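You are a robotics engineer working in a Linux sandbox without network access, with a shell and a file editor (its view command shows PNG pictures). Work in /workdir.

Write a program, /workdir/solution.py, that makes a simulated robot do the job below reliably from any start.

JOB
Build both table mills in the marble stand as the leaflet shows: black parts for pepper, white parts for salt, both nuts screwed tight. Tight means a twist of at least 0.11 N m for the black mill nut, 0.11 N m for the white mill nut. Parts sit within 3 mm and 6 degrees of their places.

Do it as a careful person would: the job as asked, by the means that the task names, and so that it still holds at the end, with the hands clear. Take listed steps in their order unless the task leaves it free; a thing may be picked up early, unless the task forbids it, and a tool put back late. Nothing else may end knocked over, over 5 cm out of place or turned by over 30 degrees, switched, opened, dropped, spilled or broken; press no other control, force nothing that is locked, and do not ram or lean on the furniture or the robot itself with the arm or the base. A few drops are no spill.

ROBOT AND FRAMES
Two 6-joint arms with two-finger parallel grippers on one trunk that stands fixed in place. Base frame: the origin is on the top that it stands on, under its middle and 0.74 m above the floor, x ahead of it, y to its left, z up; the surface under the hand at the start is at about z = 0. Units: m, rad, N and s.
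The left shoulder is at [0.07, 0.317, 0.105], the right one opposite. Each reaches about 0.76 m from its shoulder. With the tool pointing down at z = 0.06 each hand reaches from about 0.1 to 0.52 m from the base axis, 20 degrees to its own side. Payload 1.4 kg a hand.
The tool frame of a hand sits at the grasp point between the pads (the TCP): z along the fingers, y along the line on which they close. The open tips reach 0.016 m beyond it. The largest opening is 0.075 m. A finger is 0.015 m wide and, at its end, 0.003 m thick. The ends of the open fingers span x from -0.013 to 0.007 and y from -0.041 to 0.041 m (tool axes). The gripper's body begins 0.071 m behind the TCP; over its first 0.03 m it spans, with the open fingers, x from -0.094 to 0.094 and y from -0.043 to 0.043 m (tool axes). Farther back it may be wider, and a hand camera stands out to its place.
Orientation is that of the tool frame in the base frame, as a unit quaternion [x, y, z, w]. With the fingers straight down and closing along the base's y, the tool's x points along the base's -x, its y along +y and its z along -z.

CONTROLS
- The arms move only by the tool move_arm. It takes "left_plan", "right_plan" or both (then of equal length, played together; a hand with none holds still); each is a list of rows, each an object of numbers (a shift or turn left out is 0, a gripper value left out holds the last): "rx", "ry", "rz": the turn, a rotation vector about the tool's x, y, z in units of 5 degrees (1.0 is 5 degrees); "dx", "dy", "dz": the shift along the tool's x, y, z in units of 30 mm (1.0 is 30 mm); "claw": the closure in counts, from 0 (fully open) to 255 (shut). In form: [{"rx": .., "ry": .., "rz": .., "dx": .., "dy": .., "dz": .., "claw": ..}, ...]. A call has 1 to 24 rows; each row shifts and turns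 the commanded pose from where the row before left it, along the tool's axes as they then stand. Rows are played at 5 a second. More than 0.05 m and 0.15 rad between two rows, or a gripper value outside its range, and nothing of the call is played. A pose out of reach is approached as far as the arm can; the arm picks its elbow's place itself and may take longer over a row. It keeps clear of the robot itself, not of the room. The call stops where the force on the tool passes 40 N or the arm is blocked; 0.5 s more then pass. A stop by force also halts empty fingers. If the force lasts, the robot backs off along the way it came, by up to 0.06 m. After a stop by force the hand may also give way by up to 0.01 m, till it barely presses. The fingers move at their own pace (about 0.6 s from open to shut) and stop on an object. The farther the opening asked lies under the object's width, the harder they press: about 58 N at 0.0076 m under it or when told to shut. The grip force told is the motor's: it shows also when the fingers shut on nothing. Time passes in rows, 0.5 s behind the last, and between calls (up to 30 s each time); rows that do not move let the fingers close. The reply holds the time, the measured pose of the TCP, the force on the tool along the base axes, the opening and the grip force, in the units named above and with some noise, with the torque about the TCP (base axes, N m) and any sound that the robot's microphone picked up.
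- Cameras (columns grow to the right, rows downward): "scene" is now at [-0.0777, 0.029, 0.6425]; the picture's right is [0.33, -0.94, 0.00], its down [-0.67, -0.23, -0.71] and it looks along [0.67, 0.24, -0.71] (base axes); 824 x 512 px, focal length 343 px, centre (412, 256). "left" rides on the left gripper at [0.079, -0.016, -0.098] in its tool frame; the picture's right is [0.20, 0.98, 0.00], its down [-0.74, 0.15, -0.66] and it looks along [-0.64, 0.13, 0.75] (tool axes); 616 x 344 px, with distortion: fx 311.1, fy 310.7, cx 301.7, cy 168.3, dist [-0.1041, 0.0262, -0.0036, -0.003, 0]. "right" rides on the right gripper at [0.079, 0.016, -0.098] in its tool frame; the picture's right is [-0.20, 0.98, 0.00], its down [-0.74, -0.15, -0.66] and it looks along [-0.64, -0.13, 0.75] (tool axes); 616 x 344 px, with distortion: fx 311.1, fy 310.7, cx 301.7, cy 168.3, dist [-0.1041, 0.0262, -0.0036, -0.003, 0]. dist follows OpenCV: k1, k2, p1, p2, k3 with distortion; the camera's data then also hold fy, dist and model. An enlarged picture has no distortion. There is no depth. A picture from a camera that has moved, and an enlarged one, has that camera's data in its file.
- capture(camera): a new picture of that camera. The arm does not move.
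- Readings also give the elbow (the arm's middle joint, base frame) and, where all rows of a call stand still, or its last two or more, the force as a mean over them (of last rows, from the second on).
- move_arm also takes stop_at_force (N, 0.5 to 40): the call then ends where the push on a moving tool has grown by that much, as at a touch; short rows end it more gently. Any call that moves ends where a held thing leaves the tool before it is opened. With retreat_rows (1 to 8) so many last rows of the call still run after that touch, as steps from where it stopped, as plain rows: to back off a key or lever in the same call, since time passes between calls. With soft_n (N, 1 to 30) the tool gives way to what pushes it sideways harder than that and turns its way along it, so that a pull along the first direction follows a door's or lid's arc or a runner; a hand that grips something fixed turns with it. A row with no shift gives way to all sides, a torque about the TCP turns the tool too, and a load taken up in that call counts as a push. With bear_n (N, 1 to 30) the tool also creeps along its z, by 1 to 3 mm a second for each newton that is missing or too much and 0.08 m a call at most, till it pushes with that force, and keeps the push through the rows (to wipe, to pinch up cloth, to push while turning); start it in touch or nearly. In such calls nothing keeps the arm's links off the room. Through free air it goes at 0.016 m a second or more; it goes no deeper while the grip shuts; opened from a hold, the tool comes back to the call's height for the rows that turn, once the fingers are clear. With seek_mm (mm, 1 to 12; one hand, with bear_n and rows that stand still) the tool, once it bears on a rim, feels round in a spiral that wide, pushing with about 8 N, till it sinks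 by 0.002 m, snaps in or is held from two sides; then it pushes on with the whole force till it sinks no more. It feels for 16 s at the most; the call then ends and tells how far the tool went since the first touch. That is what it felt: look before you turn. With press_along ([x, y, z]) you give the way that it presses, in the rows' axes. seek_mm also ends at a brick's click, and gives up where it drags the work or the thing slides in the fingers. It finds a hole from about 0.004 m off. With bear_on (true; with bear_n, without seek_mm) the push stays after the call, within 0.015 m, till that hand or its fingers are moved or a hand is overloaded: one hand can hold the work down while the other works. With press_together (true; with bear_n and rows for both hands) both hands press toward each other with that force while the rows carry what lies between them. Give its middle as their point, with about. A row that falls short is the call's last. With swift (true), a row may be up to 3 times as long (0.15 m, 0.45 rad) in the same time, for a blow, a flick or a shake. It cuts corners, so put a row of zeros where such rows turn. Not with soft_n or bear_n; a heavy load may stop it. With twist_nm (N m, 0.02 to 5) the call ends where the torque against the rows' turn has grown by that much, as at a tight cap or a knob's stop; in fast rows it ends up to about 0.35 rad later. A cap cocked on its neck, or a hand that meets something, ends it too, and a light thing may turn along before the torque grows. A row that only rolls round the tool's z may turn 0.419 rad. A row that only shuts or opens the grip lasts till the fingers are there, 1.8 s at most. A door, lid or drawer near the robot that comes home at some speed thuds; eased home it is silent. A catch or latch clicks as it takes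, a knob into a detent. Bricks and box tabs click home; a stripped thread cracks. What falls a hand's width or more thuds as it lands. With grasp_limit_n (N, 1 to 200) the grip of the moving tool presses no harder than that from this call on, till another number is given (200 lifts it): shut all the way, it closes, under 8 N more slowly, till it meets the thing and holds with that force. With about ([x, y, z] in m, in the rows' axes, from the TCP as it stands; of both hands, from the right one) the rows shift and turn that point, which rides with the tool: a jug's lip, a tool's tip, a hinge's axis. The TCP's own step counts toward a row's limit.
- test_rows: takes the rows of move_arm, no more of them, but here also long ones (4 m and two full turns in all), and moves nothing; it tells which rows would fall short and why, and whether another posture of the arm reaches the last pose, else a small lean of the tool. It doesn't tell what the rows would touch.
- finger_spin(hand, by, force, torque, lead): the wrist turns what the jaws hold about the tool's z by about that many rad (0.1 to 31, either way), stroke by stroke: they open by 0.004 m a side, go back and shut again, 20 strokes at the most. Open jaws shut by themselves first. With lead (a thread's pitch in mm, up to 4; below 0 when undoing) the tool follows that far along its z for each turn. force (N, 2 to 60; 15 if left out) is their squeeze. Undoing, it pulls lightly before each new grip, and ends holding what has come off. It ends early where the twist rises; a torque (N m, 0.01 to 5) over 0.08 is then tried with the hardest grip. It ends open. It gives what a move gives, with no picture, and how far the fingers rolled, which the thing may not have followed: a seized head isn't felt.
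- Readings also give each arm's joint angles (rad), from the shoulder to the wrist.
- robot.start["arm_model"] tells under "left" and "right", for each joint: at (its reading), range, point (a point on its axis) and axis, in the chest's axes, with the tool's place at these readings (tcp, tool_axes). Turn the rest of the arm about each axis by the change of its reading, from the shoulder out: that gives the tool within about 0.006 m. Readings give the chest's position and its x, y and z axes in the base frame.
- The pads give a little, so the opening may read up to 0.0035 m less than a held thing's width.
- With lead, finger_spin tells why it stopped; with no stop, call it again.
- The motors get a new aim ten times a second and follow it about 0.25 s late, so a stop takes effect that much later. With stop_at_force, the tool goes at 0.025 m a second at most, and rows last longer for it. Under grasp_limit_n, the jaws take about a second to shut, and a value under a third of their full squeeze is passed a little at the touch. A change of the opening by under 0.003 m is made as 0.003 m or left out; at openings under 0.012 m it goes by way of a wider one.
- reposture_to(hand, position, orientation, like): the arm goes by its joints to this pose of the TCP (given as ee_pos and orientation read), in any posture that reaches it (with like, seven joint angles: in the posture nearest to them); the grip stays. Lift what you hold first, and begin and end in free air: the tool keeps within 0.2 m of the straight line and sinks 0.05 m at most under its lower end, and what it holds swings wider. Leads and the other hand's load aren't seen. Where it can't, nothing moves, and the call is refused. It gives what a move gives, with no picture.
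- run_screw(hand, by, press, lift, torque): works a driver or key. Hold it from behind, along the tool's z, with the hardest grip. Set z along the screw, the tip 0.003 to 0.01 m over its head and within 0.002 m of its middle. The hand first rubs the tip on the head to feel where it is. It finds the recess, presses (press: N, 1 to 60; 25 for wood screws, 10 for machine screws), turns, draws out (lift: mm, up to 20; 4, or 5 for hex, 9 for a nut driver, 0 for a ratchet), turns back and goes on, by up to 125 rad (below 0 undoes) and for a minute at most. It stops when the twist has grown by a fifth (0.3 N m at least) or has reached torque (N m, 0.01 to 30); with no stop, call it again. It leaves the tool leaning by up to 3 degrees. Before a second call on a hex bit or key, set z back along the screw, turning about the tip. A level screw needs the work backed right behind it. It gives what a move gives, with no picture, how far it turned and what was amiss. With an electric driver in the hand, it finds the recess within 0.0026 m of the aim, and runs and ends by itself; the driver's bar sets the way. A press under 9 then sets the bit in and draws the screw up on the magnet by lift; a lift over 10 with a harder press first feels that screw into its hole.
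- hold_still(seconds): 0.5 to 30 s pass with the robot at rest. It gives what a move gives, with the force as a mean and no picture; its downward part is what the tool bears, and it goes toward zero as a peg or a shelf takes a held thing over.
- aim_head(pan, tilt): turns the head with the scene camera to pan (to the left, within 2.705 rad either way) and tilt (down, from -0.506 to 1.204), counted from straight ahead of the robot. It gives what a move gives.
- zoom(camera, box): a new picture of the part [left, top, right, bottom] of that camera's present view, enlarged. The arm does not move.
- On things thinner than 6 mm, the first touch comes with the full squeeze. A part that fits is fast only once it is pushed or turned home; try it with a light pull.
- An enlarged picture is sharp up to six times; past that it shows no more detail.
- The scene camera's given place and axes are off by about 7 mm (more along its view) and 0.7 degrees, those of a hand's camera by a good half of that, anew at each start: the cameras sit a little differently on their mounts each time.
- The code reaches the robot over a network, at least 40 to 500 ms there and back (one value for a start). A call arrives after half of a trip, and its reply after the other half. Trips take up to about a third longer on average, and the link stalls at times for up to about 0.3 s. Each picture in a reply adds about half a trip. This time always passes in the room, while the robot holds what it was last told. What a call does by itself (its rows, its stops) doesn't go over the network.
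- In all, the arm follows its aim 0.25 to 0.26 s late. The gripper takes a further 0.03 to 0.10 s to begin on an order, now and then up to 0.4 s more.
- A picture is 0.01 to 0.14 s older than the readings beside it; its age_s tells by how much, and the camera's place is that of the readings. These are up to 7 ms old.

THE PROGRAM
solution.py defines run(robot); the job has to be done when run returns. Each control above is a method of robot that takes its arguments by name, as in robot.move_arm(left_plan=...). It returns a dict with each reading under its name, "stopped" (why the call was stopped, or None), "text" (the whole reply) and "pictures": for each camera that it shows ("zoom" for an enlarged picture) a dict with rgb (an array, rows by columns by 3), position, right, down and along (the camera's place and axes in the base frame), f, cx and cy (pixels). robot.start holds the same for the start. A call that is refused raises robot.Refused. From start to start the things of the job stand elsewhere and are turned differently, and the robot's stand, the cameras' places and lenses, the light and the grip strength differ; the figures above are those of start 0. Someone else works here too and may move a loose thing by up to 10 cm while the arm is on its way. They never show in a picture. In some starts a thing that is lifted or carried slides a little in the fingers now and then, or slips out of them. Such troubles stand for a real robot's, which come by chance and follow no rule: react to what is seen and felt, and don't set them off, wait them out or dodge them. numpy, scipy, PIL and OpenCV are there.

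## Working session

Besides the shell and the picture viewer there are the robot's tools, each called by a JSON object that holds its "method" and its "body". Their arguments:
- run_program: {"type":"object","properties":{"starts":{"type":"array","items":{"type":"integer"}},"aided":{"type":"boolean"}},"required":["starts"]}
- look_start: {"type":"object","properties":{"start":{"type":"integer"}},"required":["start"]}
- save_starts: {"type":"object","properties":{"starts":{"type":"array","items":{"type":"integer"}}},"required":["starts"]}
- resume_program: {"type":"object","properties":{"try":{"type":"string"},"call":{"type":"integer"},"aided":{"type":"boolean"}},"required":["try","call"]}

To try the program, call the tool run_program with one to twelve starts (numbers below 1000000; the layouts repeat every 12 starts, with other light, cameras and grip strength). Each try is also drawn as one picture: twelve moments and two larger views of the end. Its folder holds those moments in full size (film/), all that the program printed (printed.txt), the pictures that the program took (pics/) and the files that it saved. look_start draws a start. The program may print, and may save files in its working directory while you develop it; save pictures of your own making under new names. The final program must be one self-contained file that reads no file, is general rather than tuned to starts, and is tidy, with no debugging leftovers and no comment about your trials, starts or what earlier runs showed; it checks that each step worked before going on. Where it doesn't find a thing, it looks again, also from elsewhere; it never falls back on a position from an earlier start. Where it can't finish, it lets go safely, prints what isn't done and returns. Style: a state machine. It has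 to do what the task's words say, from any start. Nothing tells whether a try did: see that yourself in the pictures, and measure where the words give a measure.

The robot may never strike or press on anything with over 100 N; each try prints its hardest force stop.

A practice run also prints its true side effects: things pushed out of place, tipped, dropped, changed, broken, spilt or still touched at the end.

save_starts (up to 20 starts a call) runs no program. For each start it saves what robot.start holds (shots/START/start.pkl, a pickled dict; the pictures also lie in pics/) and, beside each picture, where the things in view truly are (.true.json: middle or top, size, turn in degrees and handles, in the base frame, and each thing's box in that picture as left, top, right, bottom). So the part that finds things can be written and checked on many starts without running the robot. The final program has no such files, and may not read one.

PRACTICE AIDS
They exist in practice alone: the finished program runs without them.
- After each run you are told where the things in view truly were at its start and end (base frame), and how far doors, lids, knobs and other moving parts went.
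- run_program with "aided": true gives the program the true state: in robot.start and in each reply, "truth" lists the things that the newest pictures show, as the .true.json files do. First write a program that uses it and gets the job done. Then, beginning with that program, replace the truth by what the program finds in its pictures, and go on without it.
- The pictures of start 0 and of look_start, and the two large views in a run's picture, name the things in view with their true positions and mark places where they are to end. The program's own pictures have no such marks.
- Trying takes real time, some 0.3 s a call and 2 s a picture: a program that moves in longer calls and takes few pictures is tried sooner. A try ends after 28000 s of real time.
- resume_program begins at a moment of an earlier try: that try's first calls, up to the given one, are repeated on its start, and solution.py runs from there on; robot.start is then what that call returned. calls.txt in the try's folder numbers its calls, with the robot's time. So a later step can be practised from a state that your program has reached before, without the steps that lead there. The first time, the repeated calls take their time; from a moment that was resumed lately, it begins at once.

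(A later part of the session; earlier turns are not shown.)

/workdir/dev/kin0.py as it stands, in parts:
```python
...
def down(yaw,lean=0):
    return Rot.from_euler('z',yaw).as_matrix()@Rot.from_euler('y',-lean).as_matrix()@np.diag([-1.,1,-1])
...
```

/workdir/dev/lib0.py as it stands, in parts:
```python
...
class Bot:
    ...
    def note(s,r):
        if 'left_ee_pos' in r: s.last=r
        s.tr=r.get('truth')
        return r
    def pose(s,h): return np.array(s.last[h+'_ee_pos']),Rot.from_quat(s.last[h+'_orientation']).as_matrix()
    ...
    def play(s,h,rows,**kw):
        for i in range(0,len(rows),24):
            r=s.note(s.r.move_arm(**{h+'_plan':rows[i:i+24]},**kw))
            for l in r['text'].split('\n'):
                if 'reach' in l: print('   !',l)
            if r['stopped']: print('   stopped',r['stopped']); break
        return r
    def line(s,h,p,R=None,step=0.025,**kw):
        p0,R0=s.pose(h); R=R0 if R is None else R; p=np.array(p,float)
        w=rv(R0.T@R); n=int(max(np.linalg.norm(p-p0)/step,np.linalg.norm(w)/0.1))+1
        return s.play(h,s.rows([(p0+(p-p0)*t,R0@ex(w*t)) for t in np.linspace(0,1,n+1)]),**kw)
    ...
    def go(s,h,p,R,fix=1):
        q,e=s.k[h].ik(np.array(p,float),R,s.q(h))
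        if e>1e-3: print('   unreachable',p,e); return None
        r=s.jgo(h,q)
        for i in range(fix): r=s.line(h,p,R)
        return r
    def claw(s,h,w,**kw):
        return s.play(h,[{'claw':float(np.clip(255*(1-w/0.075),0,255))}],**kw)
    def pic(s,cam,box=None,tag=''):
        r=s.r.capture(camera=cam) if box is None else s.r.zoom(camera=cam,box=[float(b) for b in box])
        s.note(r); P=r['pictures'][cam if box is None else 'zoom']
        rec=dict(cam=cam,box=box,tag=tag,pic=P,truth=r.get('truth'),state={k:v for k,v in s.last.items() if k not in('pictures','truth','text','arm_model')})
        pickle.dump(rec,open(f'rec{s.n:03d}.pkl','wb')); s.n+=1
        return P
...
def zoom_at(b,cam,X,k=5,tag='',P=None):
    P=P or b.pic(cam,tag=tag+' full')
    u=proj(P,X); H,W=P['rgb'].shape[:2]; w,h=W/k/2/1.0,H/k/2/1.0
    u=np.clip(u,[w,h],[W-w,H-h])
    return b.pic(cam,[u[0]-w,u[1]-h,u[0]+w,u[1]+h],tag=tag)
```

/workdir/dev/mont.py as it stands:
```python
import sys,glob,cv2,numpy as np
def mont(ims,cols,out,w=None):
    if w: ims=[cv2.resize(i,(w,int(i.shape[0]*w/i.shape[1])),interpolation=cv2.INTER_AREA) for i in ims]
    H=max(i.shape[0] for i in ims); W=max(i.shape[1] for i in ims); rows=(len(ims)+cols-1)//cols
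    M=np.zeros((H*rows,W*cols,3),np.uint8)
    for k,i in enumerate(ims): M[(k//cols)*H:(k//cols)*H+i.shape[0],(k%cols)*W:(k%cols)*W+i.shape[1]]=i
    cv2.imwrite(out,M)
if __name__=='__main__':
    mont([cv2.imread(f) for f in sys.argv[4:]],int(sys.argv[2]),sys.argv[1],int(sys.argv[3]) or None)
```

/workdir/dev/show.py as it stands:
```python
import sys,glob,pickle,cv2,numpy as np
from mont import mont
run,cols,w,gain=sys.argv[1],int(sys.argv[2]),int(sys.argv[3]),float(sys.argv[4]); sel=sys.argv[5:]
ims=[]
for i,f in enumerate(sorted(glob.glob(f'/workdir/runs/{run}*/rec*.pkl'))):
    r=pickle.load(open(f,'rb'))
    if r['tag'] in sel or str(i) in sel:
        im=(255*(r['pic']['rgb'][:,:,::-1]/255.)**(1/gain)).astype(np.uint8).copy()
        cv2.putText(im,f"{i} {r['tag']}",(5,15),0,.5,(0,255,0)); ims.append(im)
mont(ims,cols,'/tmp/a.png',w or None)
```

View /tmp/a.png

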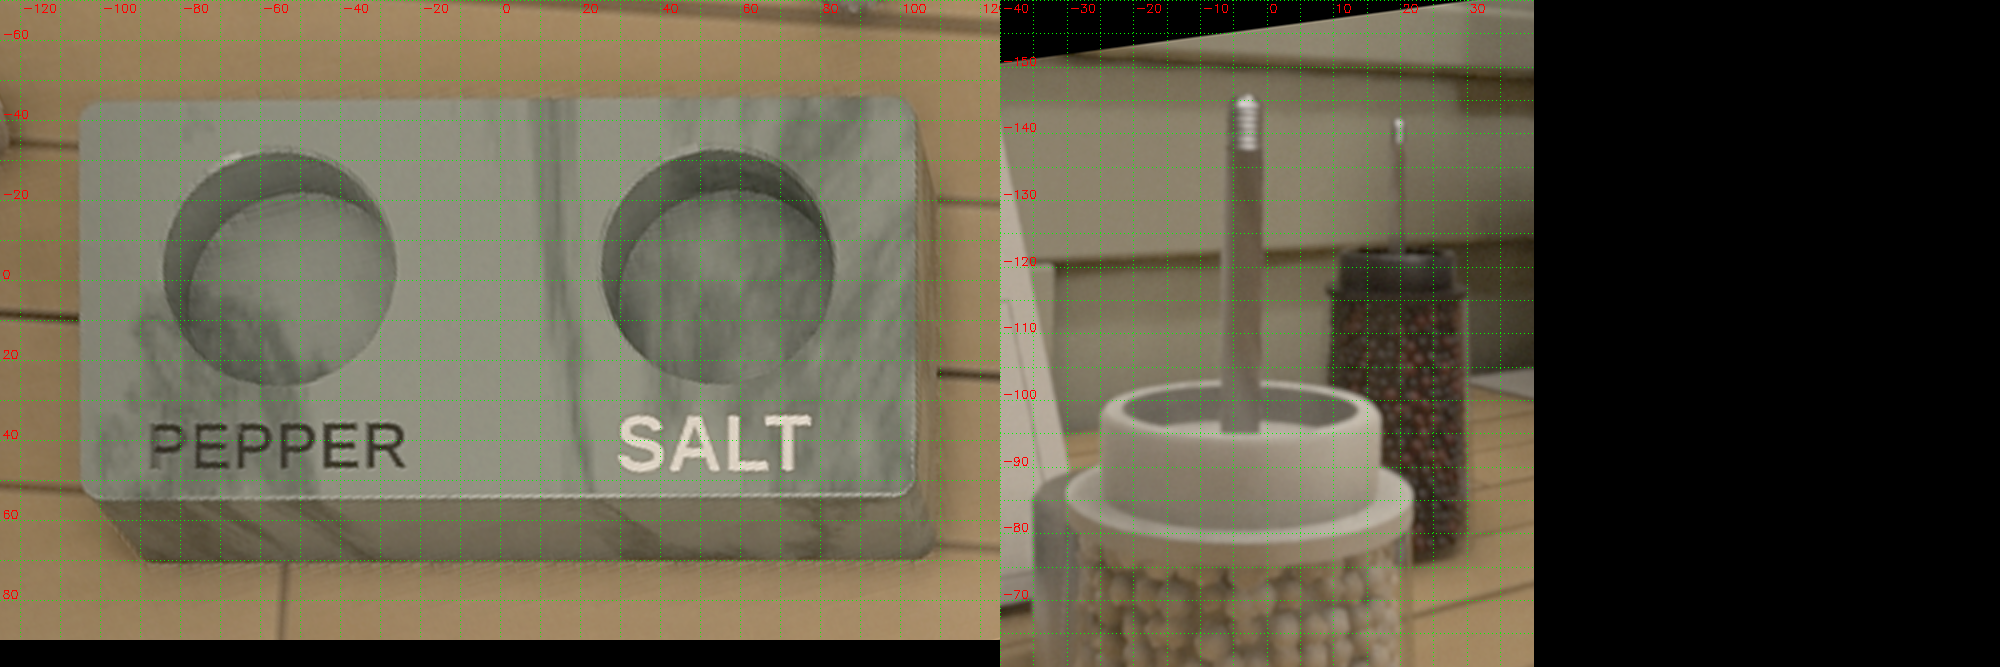

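```bash
cd /workdir; cat >> dev/lib0.py <<'E'
G=np.array([-0.002,0,0.016])
def tcp_for(tip,R): return np.array(tip,float)-R@G
def find(b,name,near,cams=('left','scene')):
    for c in cams:
        b.pic(c,tag='truth')
        L=[o for o in b.tr if name in o['name'] and np.linalg.norm(np.array(o['centre'][:2])-near[:2])<0.06]
        if L: return min(L,key=lambda o:np.linalg.norm(np.array(o['centre'])-near))
def fz(b,h='left'): return np.array(b.last[h+'_wrist_force'])
E
cat > solution.py <<'E'
import sys; sys.path.insert(0,'/workdir/dev')
from lib0 import *
h='left'
def rad(c): return np.arctan2(c[1]-.3,c[0]-.06)
def pick(b,name,c,ztip,w,lean,yaw=None):
    c=np.array(c,float); yaw=rad(c) if yaw is None else yaw; R=down(yaw,lean)
    top=0.17 if 'jar' in name else 0.07
    b.claw(h,min(.075,w+.025))
    b.go(h,tcp_for([c[0],c[1],0.21],R)-0.07*np.array([np.cos(yaw),np.sin(yaw),0])*(np.hypot(c[0]-.06,c[1]-.3)>.36),down(yaw,0.55),0)
    b.go(h,tcp_for([c[0],c[1],max(ztip+.04,0.12 if 'jar' in name else 0)],R),R)
    zoom_at(b,h,c,2.0,name+' pre')
    b.line(h,tcp_for([c[0],c[1],ztip+0.005],R),R,step=.01); b.line(h,tcp_for([c[0],c[1],ztip],R),R)
    zoom_at(b,h,c,2.0,name+' at')
    b.claw(h,0,grasp_limit_n=30)
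    print('grip',name,b.last['left_gripper_width'],b.last['left_gripper_force'],b.pose(h)[0])
    b.pic(h,[150,40,460,215],name+' gripped')
    b.line(h,b.pose(h)[0]+[0,0,.04],step=.01)
    o=find(b,name,c+[0,0,.04]); p,R1=b.pose(h); print('  lifted',o['centre'],o['tilt'],'in tool',R1.T@(o['centre']-p))
    b.pic(h,[150,40,460,215],name+' lifted')
    p=b.pose(h)[0]
    b.go(h,tcp_for([p[0],p[1],0.23 if 'jar' in name else .21],R)-0.07*np.array([np.cos(yaw),np.sin(yaw),0])*(np.hypot(c[0]-.06,c[1]-.3)>.36),down(yaw,0.55),0)
def place(b,name,tgt,zb0,zb1,H,ztip,lean,yaw=0,release=True,w=0.02):
    R=down(yaw,lean); tgt=np.array(tgt,float)
    b.go(h,tcp_for([tgt[0],tgt[1],zb0+ztip+.012],R),R)
    for i in range(3):
        o=find(b,name,np.r_[tgt,zb0+H/2]); e=np.r_[tgt,zb0+H/2]-o['centre']; print('  err',e,o['tilt'])
        b.pic(h,[150,0,460,175],name+' over')
        if np.abs(e).max()<.0008: break
        b.line(h,b.pose(h)[0]+e,R)
    p=b.pose(h)[0]
    for z in np.linspace(0,zb0-zb1,7)[1:]:
        r=b.line(h,p-[0,0,z],R,step=.004); print('   down',round(z,4),b.pose(h)[0]-p,fz(b))
    o=find(b,name,np.r_[tgt,zb1+H/2]); print('  down',o and (o['centre'],o['tilt']))
    b.pic(h,[150,40,460,215],name+' down')
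    if release:
        b.claw(h,b.last['left_gripper_width']+w); print(b.last['text'][-200:] if 'sound' in b.last['text'] else '')
        b.line(h,np.r_[p[:2],max(p[2],0.19)],R,step=.01)
        o=find(b,name,np.r_[tgt,zb1+H/2]); print('  END',o and (o['centre'],o['tilt']))
        b.pic(h,[150,0,460,175],name+' end')
        b.go(h,[p[0]-.02,p[1],.23],down(yaw,.55),0)
def run(robot):
    b=Bot(robot); L=0.35
    b.go(h,[0.3,0.35,0.23],down(0.1,0.6))
    a=np.radians(-86); W=np.array([.369,.289])+.055*np.array([np.cos(a),np.sin(a)])+.008*np.array([-np.sin(a),np.cos(a)])
    print('well',W)
    pick(b,'salt jar',[0.335,0.073,.074],0.090,.042,L)
    place(b,'salt jar',W,0.032,0.009,.148,.09,L,w=.02)
    J=np.array(find(b,'salt jar',np.r_[W,.08])['centre'][:2])
    pick(b,'spring',[0.487,0.372,.008],0.004,.013,L); place(b,'spring',J,0.164,0.112,.016,.004,L,w=.008)
    pick(b,'white grinding ring',[0.574,0.466,.012],0.012,.034,L); place(b,'white grinding ring',J,0.164,0.103,.024,.012,L)
    pick(b,'white grinding cone',[0.421,0.439,.01],0.011,.023,L); place(b,'white grinding cone',J,0.164,0.119,.02,.011,L)
    pick(b,'crown',[0.451,0.103,.025],0.025,.054,L); place(b,'crown',J,0.164,0.1,.05,.025,L,w=.015)
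    pick(b,'white mill nut',[0.479,0.214,.009],0.004,.026,L,yaw=-.2); place(b,'white mill nut',J,0.164,0.160,.017,.004,L,release=False)
E
```

```text
(no output)
```

{"method": "run_program", "body": {"starts": [0], "aided": true}}

```text
start 0: the program crashed; ended at 19 s after 22 calls; force stops 0; side effects: none; picture: runs/006_start0/film.png
truly, at the start (base frame, m): marble mill stand middle [0.369, 0.289, 0.013], turned -86.0 degrees; peppercorn jar middle [0.52, -0.117, 0.074], turned 154.0 degrees; mill spring middle [0.138, 0.457, 0.008], turned 65.0 degrees; black grinding ring middle [0.351, 0.465, 0.012], turned -31.0 degrees; black grinding cone middle [0.281, 0.469, 0.01], turned 119.0 degrees; steel mill crown middle [0.451, 0.103, 0.025], turned 59.0 degrees; rock salt jar middle [0.335, 0.073, 0.074], turned -123.0 degrees; white grinding ring middle [0.574, 0.466, 0.012], turned 4.0 degrees; white grinding cone middle [0.421, 0.439, 0.01], turned -165.0 degrees; steel mill crown middle [0.47, 0.013, 0.025], turned 148.0 degrees; black mill nut middle [0.473, 0.509, 0.009], turned -36.0 degrees; white mill nut middle [0.479, 0.214, 0.009], turned -27.0 degrees; red crossbar middle [0.4, -0.3, 0.021], turned 0.0 degrees; bar rest middle [0.4, -0.255, 0.007], turned 0.0 degrees; funnel bridge middle [0.4, -0.215, 0.018], turned 0.0 degrees; black thumb nut middle [0.465, -0.43, 0.009], turned -180.0 degrees
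truly, at the end (base frame, m): marble mill stand middle [0.369, 0.289, 0.013], turned -86.0 degrees; peppercorn jar middle [0.52, -0.117, 0.074], turned 154.0 degrees; black grinding ring middle [0.351, 0.465, 0.012], turned -31.0 degrees; black grinding cone middle [0.281, 0.469, 0.01], turned 119.0 degrees; steel mill crown middle [0.451, 0.103, 0.025], turned 59.0 degrees; rock salt jar middle [0.336, 0.068, 0.074], turned -119.0 degrees; mill spring middle [0.487, 0.372, 0.008], turned -167.0 degrees; white grinding ring middle [0.574, 0.466, 0.012], turned 4.0 degrees; white grinding cone middle [0.421, 0.439, 0.01], turned -165.0 degrees; steel mill crown middle [0.47, 0.013, 0.025], turned 148.0 degrees; black mill nut middle [0.473, 0.509, 0.009], turned -36.0 degrees; white mill nut middle [0.479, 0.214, 0.009], turned -27.0 degrees; red crossbar middle [0.4, -0.3, 0.021], turned 0.0 degrees; bar rest middle [0.4, -0.255, 0.007], turned 0.0 degrees; funnel bridge middle [0.4, -0.215, 0.018], turned 0.0 degrees; black thumb nut middle [0.465, -0.43, 0.009], turned -180.0 degrees
well [0.3808 0.2347]
grip salt jar 0.0486 27.8 [0.3296 0.0783 0.103 ]
   stopped stopped in row 4 (left hand): the held thing left the tool; the commanded pose is now the measured one
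  lifted [0.336, 0.068, 0.074] 0 in tool [ 0.0151 -0.0041  0.0692]
Traceback (most recent call last):
  File "solution.py", line 47, in run
    place(b,'salt jar',W,0.032,0.009,.148,.09,L,w=.02)
    ~~~~~^^^^^^^^^^^^^^^^^^^^^^^^^^^^^^^^^^^^^^^^^^^^^
  File "solution.py", line 26, in place
    o=find(b,name,np.r_[tgt,zb0+H/2]); e=np.r_[tgt,zb0+H/2]-o['centre']; print('  err',e,o['tilt'])
                                                            ~^^^^^^^^^^
TypeError: 'NoneType' object is not subscriptable
```

```bash
cd /workdir/dev; python3 show.py 006 2 0 1.5 "salt jar pre" "salt jar at" "salt jar gripped" "salt jar lifted"
```

```text
(no output)
```

View /tmp/a.png

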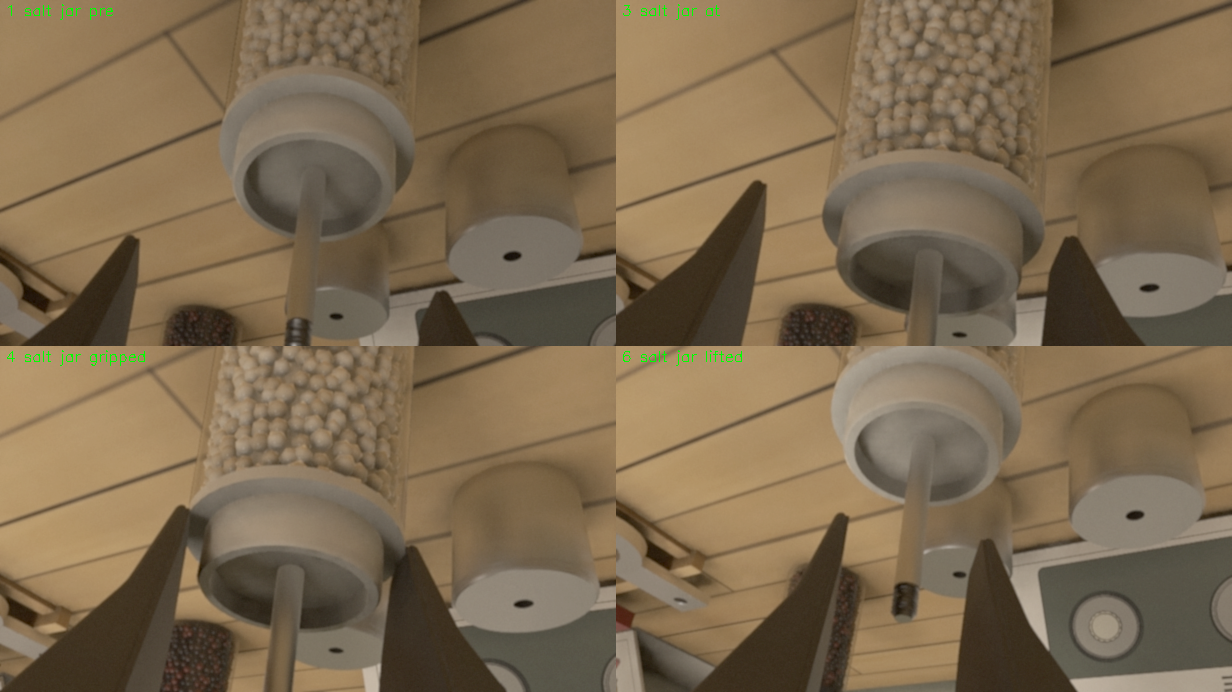

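```bash
cd /workdir; sed -i "s/pick(b,'salt jar',\[0.335,0.073,.074\],0.090,.042,L)/pick(b,'salt jar',[0.335,0.073,.074],0.076,.052,.5)/; s/place(b,'salt jar',W,0.032,0.009,.148,.09,L,w=.02)/place(b,'salt jar',W,0.032,0.008,.148,.076,.5,w=.02)/" solution.py; grep -n "salt jar" solution.py
```

```text
46:    pick(b,'salt jar',[0.335,0.073,.074],0.076,.052,.5)
47:    place(b,'salt jar',W,0.032,0.008,.148,.076,.5,w=.02)
48:    J=np.array(find(b,'salt jar',np.r_[W,.08])['centre'][:2])
```

{"method": "run_program", "body": {"starts": [0], "aided": true}}

```text
start 0: the program crashed; ended at 176 s after 222 calls; force stops 3, the hardest at 52 N; side effects: none; picture: runs/007_start0/film.png
truly, at the start (base frame, m): marble mill stand middle [0.369, 0.289, 0.013], turned -86.0 degrees; peppercorn jar middle [0.52, -0.117, 0.074], turned 154.0 degrees; mill spring middle [0.138, 0.457, 0.008], turned 65.0 degrees; black grinding ring middle [0.351, 0.465, 0.012], turned -31.0 degrees; black grinding cone middle [0.281, 0.469, 0.01], turned 119.0 degrees; steel mill crown middle [0.451, 0.103, 0.025], turned 59.0 degrees; rock salt jar middle [0.335, 0.073, 0.074], turned -123.0 degrees; white grinding ring middle [0.574, 0.466, 0.012], turned 4.0 degrees; white grinding cone middle [0.421, 0.439, 0.01], turned -165.0 degrees; steel mill crown middle [0.47, 0.013, 0.025], turned 148.0 degrees; black mill nut middle [0.473, 0.509, 0.009], turned -36.0 degrees; white mill nut middle [0.479, 0.214, 0.009], turned -27.0 degrees; red crossbar middle [0.4, -0.3, 0.021], turned 0.0 degrees; bar rest middle [0.4, -0.255, 0.007], turned 0.0 degrees; funnel bridge middle [0.4, -0.215, 0.018], turned 0.0 degrees; black thumb nut middle [0.465, -0.43, 0.009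], turned -180.0 degrees
truly, at the end (base frame, m): marble mill stand middle [0.369, 0.289, 0.013], turned -86.0 degrees; peppercorn jar middle [0.52, -0.117, 0.074], turned 154.0 degrees; black grinding ring middle [0.351, 0.465, 0.012], turned -31.0 degrees; black grinding cone middle [0.281, 0.469, 0.01], turned 119.0 degrees; steel mill crown middle [0.39, 0.232, 0.137], turned 84.0 degrees; rock salt jar middle [0.381, 0.235, 0.086], turned -83.0 degrees; steel mill crown middle [0.47, 0.013, 0.025], turned 148.0 degrees; black mill nut middle [0.473, 0.509, 0.009], turned -36.0 degrees; white mill nut middle [0.479, 0.214, 0.009], turned -27.0 degrees; red crossbar middle [0.4, -0.3, 0.021], turned 0.0 degrees; bar rest middle [0.4, -0.255, 0.007], turned 0.0 degrees; funnel bridge middle [0.4, -0.215, 0.018], turned 0.0 degrees; black thumb nut middle [0.465, -0.43, 0.009], turned -180.0 degrees; red press base middle [0.35, -0.465, 0.097], turned -90.0 degrees; mill parts board middle [0.245, 0.335, 0.01], turned -90.0 degrees; leaflet middle [0.629, 0.204, 0.133], turned -92.0 degrees
001 0.    0.   ] 1
   down 0.0075 [-0.0007  0.0004 -0.0084] [ 0.6 -0.4  0.2]
   down 0.015 [-0.001   0.0002 -0.0123] [-0.7  0.1  7.2]
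   down 0.0225 [ 0.0021 -0.0007 -0.0237] [-0.6 -0.4  0.2]
   down 0.03 [-0.0006 -0.0001 -0.0307] [ 1.  -0.1  2. ]
   down 0.0375 [-0.0007  0.0002 -0.0377] [-0.7  0.9  0.5]
   down 0.045 [ 0.0003  0.0003 -0.0409] [-1.1 -0.6  9. ]
  down ([0.383, 0.235, 0.134], 2)

  END ([0.38, 0.235, 0.134], 0)
grip crown 0.0524 28.5 [0.4454 0.1057 0.0382]
  lifted [0.45, 0.102, 0.062] 0 in tool [-0.0016 -0.0012  0.0154]
  err [ 0.005  0.002 -0.007] 1
  err [0.001 0.    0.   ] 1
  err [0.    0.001 0.   ] 1
   down 0.0107 [-0.0004 -0.0001 -0.0102] [ 2.  -0.6  0.2]
   down 0.0213 [-0.0006  0.     -0.021 ] [ 1.4 -0.3  0.5]
   down 0.032 [ 0.0007  0.0006 -0.0316] [ 0.3 -1.2  0.2]
   down 0.0427 [ 0.0002  0.     -0.0433] [ 0.8 -0.5 -0.5]
   down 0.0533 [ 0.     -0.0002 -0.0483] [-0.8  0.1  9.6]
   down 0.064 [ 0.0096 -0.0013 -0.059 ] [-2.7  0.3 17. ]
  down ([0.387, 0.235, 0.141], 8)

  END ([0.391, 0.235, 0.137], 21)
   stopped stopped in row 1 (left hand): the force on the tool passed its limit at 48 N (the readings are from after the stop); the commanded pose is now the measured one
   stopped stopped in row 4 (left hand): the force on the tool passed its limit at 52 N (the readings are from after the stop); the commanded pose is now the measured one
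   stopped stopped in row 3 (left hand): the force on the tool passed its limit at 52 N (the readings are from after the stop); the commanded pose is now the measured one
grip white mill nut 0.0 13.4 [0.4431 0.1986 0.0625]
  lifted [0.479, 0.214, 0.009] 0 in tool [-0.006   0.0253  0.092 ]
Traceback (most recent call last):
  File "solution.py", line 53, in run
    pick(b,'white mill nut',[0.479,0.214,.009],0.004,.026,L,yaw=-.2); place(b,'white mill nut',J,0.164,0.160,.017,.004,L,release=False)
                                                                      ~~~~~^^^^^^^^^^^^^^^^^^^^^^^^^^^^^^^^^^^^^^^^^^^^^^^^^^^^^^^^^^^^
  File "solution.py", line 26, in place
    o=find(b,name,np.r_[tgt,zb0+H/2]); e=np.r_[tgt,zb0+H/2]-o['centre']; print('  err',e,o['tilt'])
                                                            ~^^^^^^^^^^
TypeError: 'NoneType' object is not subscriptable
```

```bash
cd /workdir/dev; head -64 ../runs/007_start0/printed.txt; python3 show.py 007 3 500 1.5 "salt jar over" "spring over" "spring down" "spring end" "white grinding ring down" "white grinding cone over" "white grinding cone down" "white grinding cone end" "crown down" "crown end"
```

```text
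well [0.3808 0.2347]
grip salt jar 0.0498 28.7 [0.3282 0.0797 0.0881]
  lifted [0.33, 0.072, 0.11] 1 in tool [-0.0018 -0.0044  0.017 ]
  err [ 0.0028  0.0037 -0.013 ] 1
  err [-0.0002 -0.0003 -0.002 ] 1
  err [-0.0002 -0.0003  0.001 ] 1
   down 0.004 [ 0.0004  0.0009 -0.0025] [-0.4 -0.5 -2.1]
   down 0.008 [-0.0004  0.0002 -0.0087] [ 1.   0.2 -1.8]
   down 0.012 [ 0.0002  0.0004 -0.0118] [ 0.1 -0.4 -1.7]
   down 0.016 [ 0.0003  0.     -0.0149] [ 0.   0.6 -3.5]
   down 0.02 [-0.0001 -0.0003 -0.0194] [-1.9  0.8  3.3]
   down 0.024 [ 0.0007 -0.0001 -0.0199] [-5.2  0.4 13.1]
  down ([0.382, 0.236, 0.087], 1)

  END ([0.381, 0.235, 0.086], 0)
grip spring 0.012 22.9 [0.4794 0.3708 0.0174]
  lifted [0.487, 0.373, 0.046] 1 in tool [-0.0039  0.0004  0.011 ]
  err [ 0.002  0.003 -0.013] 1
  err [ 0.002 -0.001  0.001] 1
  err [0. 0. 0.] 1
   down 0.0087 [ 0.0001 -0.0002 -0.009 ] [ 1.8 -0.6  0.7]
   down 0.0173 [ 0.0006 -0.0002 -0.0133] [-0.3 -0.1  9.7]
   down 0.026 [-0.0002  0.0002 -0.0286] [-0.4 -0.5  2.1]
   down 0.0347 [-0.0004 -0.0007 -0.0355] [ 1.8 -0.3  0.7]
   down 0.0433 [-0.0005 -0.0005 -0.0436] [ 1.4 -1.2  0.7]
   down 0.052 [ 0.      0.0006 -0.0526] [ 1.4 -1.5  0.2]
  down ([0.381, 0.235, 0.12], 5)

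  END ([0.381, 0.234, 0.116], 0)
grip white grinding ring 0.0322 28.4 [0.5679 0.4643 0.0295]
  lifted [0.572, 0.468, 0.051] 0 in tool [0.0021 0.0028 0.0183]
  err [ 0.004  0.002 -0.011] 1
  err [0.003 0.001 0.001] 1
  err [0.    0.    0.001] 1
   down 0.0102 [ 0.0004  0.     -0.0104] [0.5 0.  0.4]
   down 0.0203 [ 0.0001  0.     -0.0209] [ 0.3 -0.5  0.7]
   down 0.0305 [ 0.0006  0.0001 -0.0299] [ 1.3 -0.9  0.6]
   down 0.0407 [ 0.0001  0.0005 -0.0412] [ 1.1  0.  -0.5]
   down 0.0508 [ 0.0001  0.0004 -0.05  ] [0.4 0.1 1.4]
   down 0.061 [ 0.0003  0.0002 -0.0526] [-4.2  0.3 18.9]
  down ([0.383, 0.237, 0.126], 0)

  END ([0.38, 0.234, 0.12], 0)
grip white grinding cone 0.022 27.5 [0.4138 0.437  0.0245]
  lifted [0.419, 0.44, 0.047] 0 in tool [-0.0003  0.0017  0.016 ]
  err [ 0.003  0.002 -0.013] 1
  err [0.002 0.001 0.   ] 1
  err [0.001 0.    0.   ] 1
   down 0.0075 [-0.0007  0.0004 -0.0084] [ 0.6 -0.4  0.2]
   down 0.015 [-0.001   0.0002 -0.0123] [-0.7  0.1  7.2]
   down 0.0225 [ 0.0021 -0.0007 -0.0237] [-0.6 -0.4  0.2]
   down 0.03 [-0.0006 -0.0001 -0.0307] [ 1.  -0.1  2. ]
   down 0.0375 [-0.0007  0.0002 -0.0377] [-0.7  0.9  0.5]
   down 0.045 [ 0.0003  0.0003 -0.0409] [-1.1 -0.6  9. ]
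  down ([0.383, 0.235, 0.134], 2)

  END ([0.38, 0.235, 0.134], 0)
grip crown 0.0524 28.5 [0.4454 0.1057 0.0382]
  lifted [0.45, 0.102, 0.062] 0 in tool [-0.0016 -0.0012  0.0154]
  err [ 0.005  0.002 -0.007] 1
  err [0.001 0.    0.   ] 1
  err [0.    0.001 0.   ] 1
   down 0.0107 [-0.0004 -0.0001 -0.0102] [ 2.  -0.6  0.2]
   down 0.0213 [-0.0006  0.     -0.021 ] [ 1.4 -0.3  0.5]
```

View /tmp/a.png

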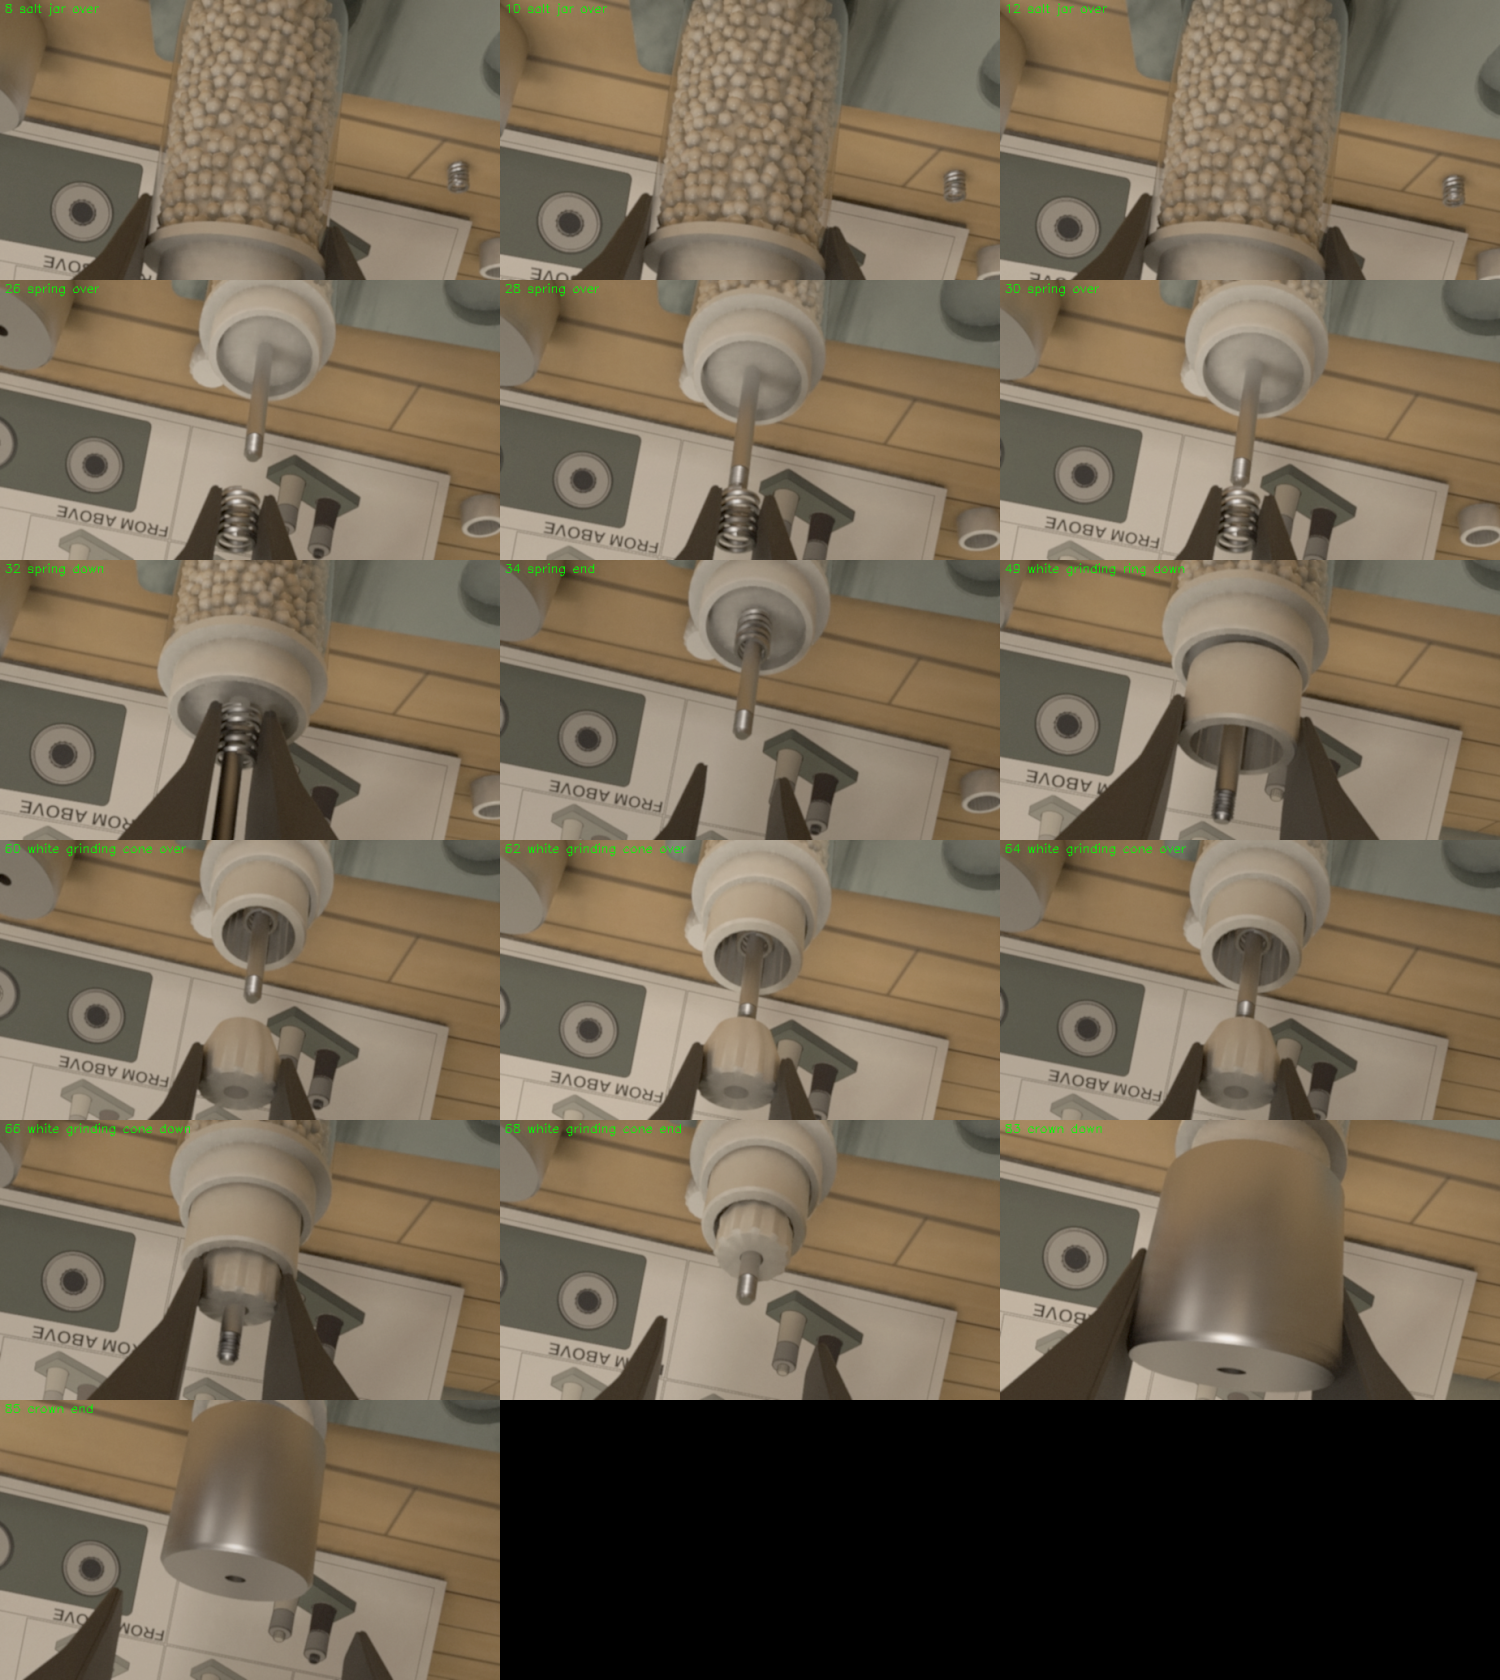

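```bash
cd /workdir
awk '{print}' runs/007_start0/calls.txt | sed -n '165,200p' | tr '\n' ';'
```

```text
165 132.5 s move_arm;166 133.3 s move_arm;167 133.4 s capture;168 133.6 s zoom;169 135.0 s move_arm;170 135.8 s move_arm;171 135.9 s capture;172 136.1 s zoom;173 138.1 s move_arm;174 138.2 s zoom;175 139.7 s move_arm;176 139.8 s capture;177 139.9 s zoom;178 141.8 s move_arm;179 143.2 s move_arm;180 144.0 s move_arm;181 144.1 s capture;182 144.2 s zoom;183 145.1 s move_arm;184 145.2 s capture;185 145.3 s zoom;186 146.1 s move_arm;187 146.2 s capture;188 146.4 s zoom;189 147.2 s move_arm;190 148.4 s move_arm;191 149.6 s move_arm;192 150.8 s move_arm;193 152.0 s move_arm;194 153.2 s move_arm;195 155.1 s move_arm;196 155.2 s capture;197 155.4 s zoom;198 156.4 s move_arm;199 158.5 s move_arm;200 158.6 s capture;
```

```bash
cd /workdir; cp solution.py dev/exp_aided1.py; cat > solution.py <<'E'
import sys; sys.path.insert(0,'/workdir/dev')
from lib0 import *
h='left'
def run(robot):
    b=Bot(robot); b.note(robot.hold_still(seconds=.5)); R=down(0,.35)
    p=b.pose(h)[0]
    b.go('right',[0.35,-0.25,0.25],down(0.3,0.7))
    b.go('right',[0.34,-0.1,0.25],down(1.2,0.9))
    b.go('right',[0.36,0.04,0.2],down(1.5,0.9))
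    zoom_at(b,'right',[0.381,0.235,0.165],3,'side')
    b.line(h,p-[0,0,.044],R,step=.01); p=p-[0,0,.044]
    ok=None
    for dx,dy in [(-2,0),(-1,0),(0,0),(1,0),(2,0),(-2,-1),(-1,-1),(0,-1),(1,-1),(-2,1),(-1,1),(0,1),(1,1),(-3,0),(-1,-2),(0,-2)]:
        t=p+[dx*.001,dy*.001,0]
        b.line(h,t,R); b.line(h,t,R); a=b.pose(h)[0]
        r=b.line(h,a-[0,0,.012],R,step=.0015,stop_at_force=4)
        e=b.pose(h)[0]
        print(dx,dy,(a-p)*1000,(e-p)*1000,fz(b),str(r['stopped'])[:0])
        if (e-p)[2]<-.009: ok=t
        b.line(h,t,R)
    print(r['text'])
    print(find(b,'salt jar',np.array([.38,.235,.08])),find(b,'crown',np.array([.38,.235,.13])))
E
```

```text
(no output)
```

{"method": "resume_program", "body": {"try": "007_start0", "call": 188, "aided": true}}

```text
start 0: the program ran to its end; ended at 227 s after 76 calls; force stops 0; side effects: tm pepper crown is still touched; picture: runs/008_start0/film.png
truly, at the start (base frame, m): marble mill stand middle [0.369, 0.289, 0.013], turned -86.0 degrees; peppercorn jar middle [0.52, -0.117, 0.074], turned 154.0 degrees; mill spring middle [0.138, 0.457, 0.008], turned 65.0 degrees; black grinding ring middle [0.351, 0.465, 0.012], turned -31.0 degrees; black grinding cone middle [0.281, 0.469, 0.01], turned 119.0 degrees; steel mill crown middle [0.451, 0.103, 0.025], turned 59.0 degrees; rock salt jar middle [0.335, 0.073, 0.074], turned -123.0 degrees; white grinding ring middle [0.574, 0.466, 0.012], turned 4.0 degrees; white grinding cone middle [0.421, 0.439, 0.01], turned -165.0 degrees; steel mill crown middle [0.47, 0.013, 0.025], turned 148.0 degrees; black mill nut middle [0.473, 0.509, 0.009], turned -36.0 degrees; white mill nut middle [0.479, 0.214, 0.009], turned -27.0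 degrees; red crossbar middle [0.4, -0.3, 0.021], turned 0.0 degrees; bar rest middle [0.4, -0.255, 0.007], turned 0.0 degrees; funnel bridge middle [0.4, -0.215, 0.018], turned 0.0 degrees; black thumb nut middle [0.465, -0.43, 0.009], turned -180.0 degrees
truly, at the end (base frame, m): marble mill stand middle [0.369, 0.289, 0.013], turned -86.0 degrees; peppercorn jar middle [0.52, -0.117, 0.074], turned 154.0 degrees; mill spring middle [0.138, 0.457, 0.008], turned 65.0 degrees; black grinding ring middle [0.351, 0.465, 0.012], turned -31.0 degrees; black grinding cone middle [0.281, 0.469, 0.01], turned 119.0 degrees; steel mill crown middle [0.382, 0.234, 0.145], turned 82.0 degrees; rock salt jar middle [0.381, 0.235, 0.086], turned -83.0 degrees; white grinding ring middle [0.381, 0.235, 0.12], turned -19.0 degrees; white grinding cone middle [0.381, 0.235, 0.134], turned 171.0 degrees; steel mill crown middle [0.47, 0.013, 0.025], turned 148.0 degrees; black mill nut middle [0.473, 0.509, 0.009], turned -36.0 degrees; white mill nut middle [0.479, 0.214, 0.009], turned -27.0 degrees; mill parts board middle [0.245, 0.335, 0.01], turned -90.0 degrees; leaflet middle [0.629, 0.204, 0.133], turned -92.0 degrees; funnel bridge middle [0.4, -0.215, 0.018], turned 0.0 degrees; bar rest middle [0.4, -0.255, 0.007], turned 0.0 degrees
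g as the tool got
-1 1 [-0.7  0.5  0.3] [-1.7  1.6 -4.7] [-0.5  0.5 -0.9] 
   stopped stopped in row 6 (left hand): the force on the tool changed by as much as was asked; the commanded pose now lies on the row's line, as far along as the tool got
0 1 [-0.1  0.6  0.9] [-0.6  1.  -5.2] [-1.4 -0.2 -2.9] 
   stopped stopped in row 7 (left hand): the force on the tool changed by as much as was asked; the commanded pose now lies on the row's line, as far along as the tool got
1 1 [ 0.5  0.4 -0.4] [ 0.1  0.8 -6.3] [-0.5 -0.1 -1.2] 
   stopped stopped in row 6 (left hand): the force on the tool changed by as much as was asked; the commanded pose now lies on the row's line, as far along as the tool got
-3 0 [-3.9  0.6  0.2] [-4.7  0.3 -4.6] [-0.3 -0.3 -0.2] 
   stopped stopped in row 6 (left hand): the force on the tool changed by as much as was asked; the commanded pose now lies on the row's line, as far along as the tool got
-1 -2 [-0.9 -2.7  0.1] [-2.1 -2.3 -4.8] [1.  0.2 0.6] 
   stopped stopped in row 8 (left hand): the force on the tool changed by as much as was asked; the commanded pose now lies on the row's line, as far along as the tool got
0 -2 [-0.1 -1.9 -0.2] [-1.  -1.3 -6.6] [0.1 0.2 0.3] 
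time: 226.1
left_ee_pos: [0.3773, 0.2357, 0.1575]
left_orientation: [-0.003, 0.985, 0.001, 0.174]
left_wrist_force: [0.1, 0.2, 0.3]
left_wrist_torque: [0.05, -0.05, 0.0]
left_gripper_width: 0.0527
left_gripper_force: 27.8
left_joint angles: [0.211, 0.049, 0.0, 1.642, 1.107, 1.646, 0.202]
left_elbow: [0.092, 0.2931, 0.369]
right_ee_pos: [0.3615, 0.041, 0.1999]
right_orientation: [-0.613, 0.658, 0.296, 0.321]
right_wrist_force: [-0.1, 1.1, 0.4]
right_wrist_torque: [0.03, 0.01, 0.0]
right_gripper_width: 0.075
right_gripper_force: 0.1
right_joint angles: [0.681, 0.223, 0.0, 1.466, 0.735, 0.965, -0.585]
right_elbow: [0.1211, -0.2511, 0.3621]
left joints allow a turn about the tool's z of: [2.269, -1.92]
chest position: [-0.0, 0.0, 0.105]
chest axes: [[1.0, 0.0, 0.0], [0.0, 1.0, 0.0], [0.0, 0.0, 1.0]]
head pan, tilt: [0.339, 0.782]
stopped in row 8 (left hand): the force on the tool changed by as much as was asked; the commanded pose now lies on the row's line, as far along as the tool got
{'name': 'rock salt jar', 'centre': [0.381, 0.235, 0.086], 'size': [0.056, 0.056, 0.148], 'yaw': -83.0, 'tilt': 0, 'foot_top_z': [0.012, 0.16]} {'name': 'steel mill crown', 'centre': [0.382, 0.234, 0.145], 'size': [0.054, 0.054, 0.05], 'yaw': 82.0, 'tilt': 0, 'foot_top_z': [0.12, 0.17]}
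```

```bash
cd /workdir/dev; grep -v stopped ../runs/008_start0/printed.txt | head -17; python3 show.py 008 2 0 1.5 side "side full"
```

```text
-2 0 [-3.   0.3 -0. ] [-3.1 -0.2 -4.7] [-1.1  0.7 -0.8] 
-1 0 [-1.2 -0.6  0.2] [-2.8  0.4 -4.5] [-1.4  0.4 -1.5] 
0 0 [-0.2  0.2  0.7] [-1.   0.6 -6.2] [-0.7  0.4 -1. ] 
1 0 [ 0.6  0.  -0. ] [-1.3  0.3 -6.7] [-0.7  0.6 -1.5] 
2 0 [ 1.7  0.3 -0. ] [ 0.8  0.3 -6.5] [-0.7 -0.9 -0.5] 
-2 -1 [-2.2 -1.  -0. ] [-4.2 -0.6 -4.7] [-0.2 -0.1 -1. ] 
-1 -1 [-1.2 -0.9  0.1] [-2.5 -0.6 -4.6] [-0.4  0.  -1.1] 
0 -1 [ 0.1 -1.   1. ] [-1.3 -0.9 -7.2] [-0.5 -0.2 -0.9] 
1 -1 [ 1.  -1.2  0.1] [ 0.  -1.3 -6.7] [-1.5  0.8 -0.5] 
-2 1 [-3.7  1.3  1.1] [-4.4  1.3 -4.5] [0.8 0.1 0.7] 
-1 1 [-0.7  0.5  0.3] [-1.7  1.6 -4.7] [-0.5  0.5 -0.9] 
0 1 [-0.1  0.6  0.9] [-0.6  1.  -5.2] [-1.4 -0.2 -2.9] 
1 1 [ 0.5  0.4 -0.4] [ 0.1  0.8 -6.3] [-0.5 -0.1 -1.2] 
-3 0 [-3.9  0.6  0.2] [-4.7  0.3 -4.6] [-0.3 -0.3 -0.2] 
-1 -2 [-0.9 -2.7  0.1] [-2.1 -2.3 -4.8] [1.  0.2 0.6] 
0 -2 [-0.1 -1.9 -0.2] [-1.  -1.3 -6.6] [0.1 0.2 0.3] 
time: 226.1
```

View /tmp/a.png

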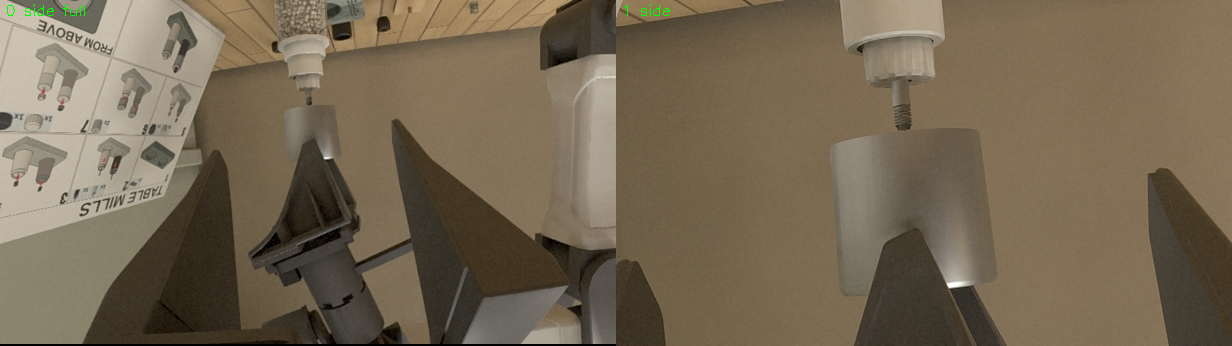

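```bash
cd /workdir; sed -i "s/if r\['stopped'\]: print('   stopped',r\['stopped'\]); break/if r['stopped']: print('   stopped',r['stopped'][:70]) if 'as was asked' not in r['stopped'] else None; break/" dev/lib0.py; cat > solution.py <<'E'
import sys; sys.path.insert(0,'/workdir/dev')
from lib0 import *
from exp_aided1 import pick,place
h='left'
def run(robot):
    b=Bot(robot); b.note(robot.hold_still(seconds=.5)); R=down(0,.35)
    p=b.pose(h)[0]
    b.go('right',[0.35,-0.25,0.25],down(0.3,0.7))
    b.go('right',[0.34,-0.1,0.25],down(1.2,0.9))
    b.go('right',[0.36,0.04,0.2],down(1.5,0.9))
    b.line(h,p-[0,0,.044],R,step=.01); p=p-[0,0,.044]
    for dx,dy in [(1,-.7),(2,-.7),(3,-.7),(0,-.7),(1,.5),(1,-2),(1.3,-.7)]:
        t=p+[dx*.001,dy*.001,0]
        b.line(h,b.pose(h)[0]*[1,1,0]+t*[0,0,1],R); b.line(h,t,R); b.line(h,t,R); a=b.pose(h)[0]
        r=b.line(h,a-[0,0,.022],R,step=.0015,stop_at_force=12)
        e=b.pose(h)[0]
        print(dx,dy,(a-p)*1000,(e-p)*1000,fz(b),find(b,'crown',np.array([.38,.235,.13]))['centre'])
    zoom_at(b,'right',[0.381,0.235,0.15],3,'side')
    b.claw(h,.07); b.line(h,e+[0,0,.04],R)
    print(find(b,'salt jar',np.array([.38,.235,.08])),find(b,'crown',np.array([.38,.235,.13])))
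    zoom_at(b,'right',[0.381,0.235,0.15],3,'side')
    b.pic(h,[150,0,460,175],'crown end')
    b.go(h,[.36,.235,.23],down(0,.55),0)
    b.go(h,[.42,.15,.21],down(.9,.55),0)
    c=np.array([0.479,0.214,.009]); R=down(.9,.35)
    b.claw(h,.045)
    b.go(h,tcp_for([.479,.2,.15],R),R); b.line(h,tcp_for([.479,.214,.05],R),R,step=.015)
    b.line(h,tcp_for([.479,.214,.01],R),R,step=.01);b.line(h,tcp_for([.479,.214,.006],R),R,step=.01)
    b.claw(h,0,grasp_limit_n=30); b.pic(h,[150,40,460,215],'nut gripped')
    b.line(h,tcp_for([.479,.2,.15],R),R); b.go(h,[.42,.15,.21],down(.9,.55),0); b.go(h,[.36,.235,.23],down(0,.55),0)
    J=np.array(find(b,'salt jar',np.array([.38,.235,.08]))['centre'][:2]); R=down(0,.35)
    b.go(h,tcp_for([J[0],J[1],.18],R),R)
    for i in range(3):
        o=find(b,'white mill nut',np.r_[J,.17]); e=np.r_[J,.164+.0085]-o['centre']; print('  err',e,o['tilt'])
        b.line(h,b.pose(h)[0]+e,R)
    b.pic(h,[150,0,460,175],'nut over'); zoom_at(b,'right',[0.381,0.235,0.16],5,'side')
E
```

```text
(no output)
```

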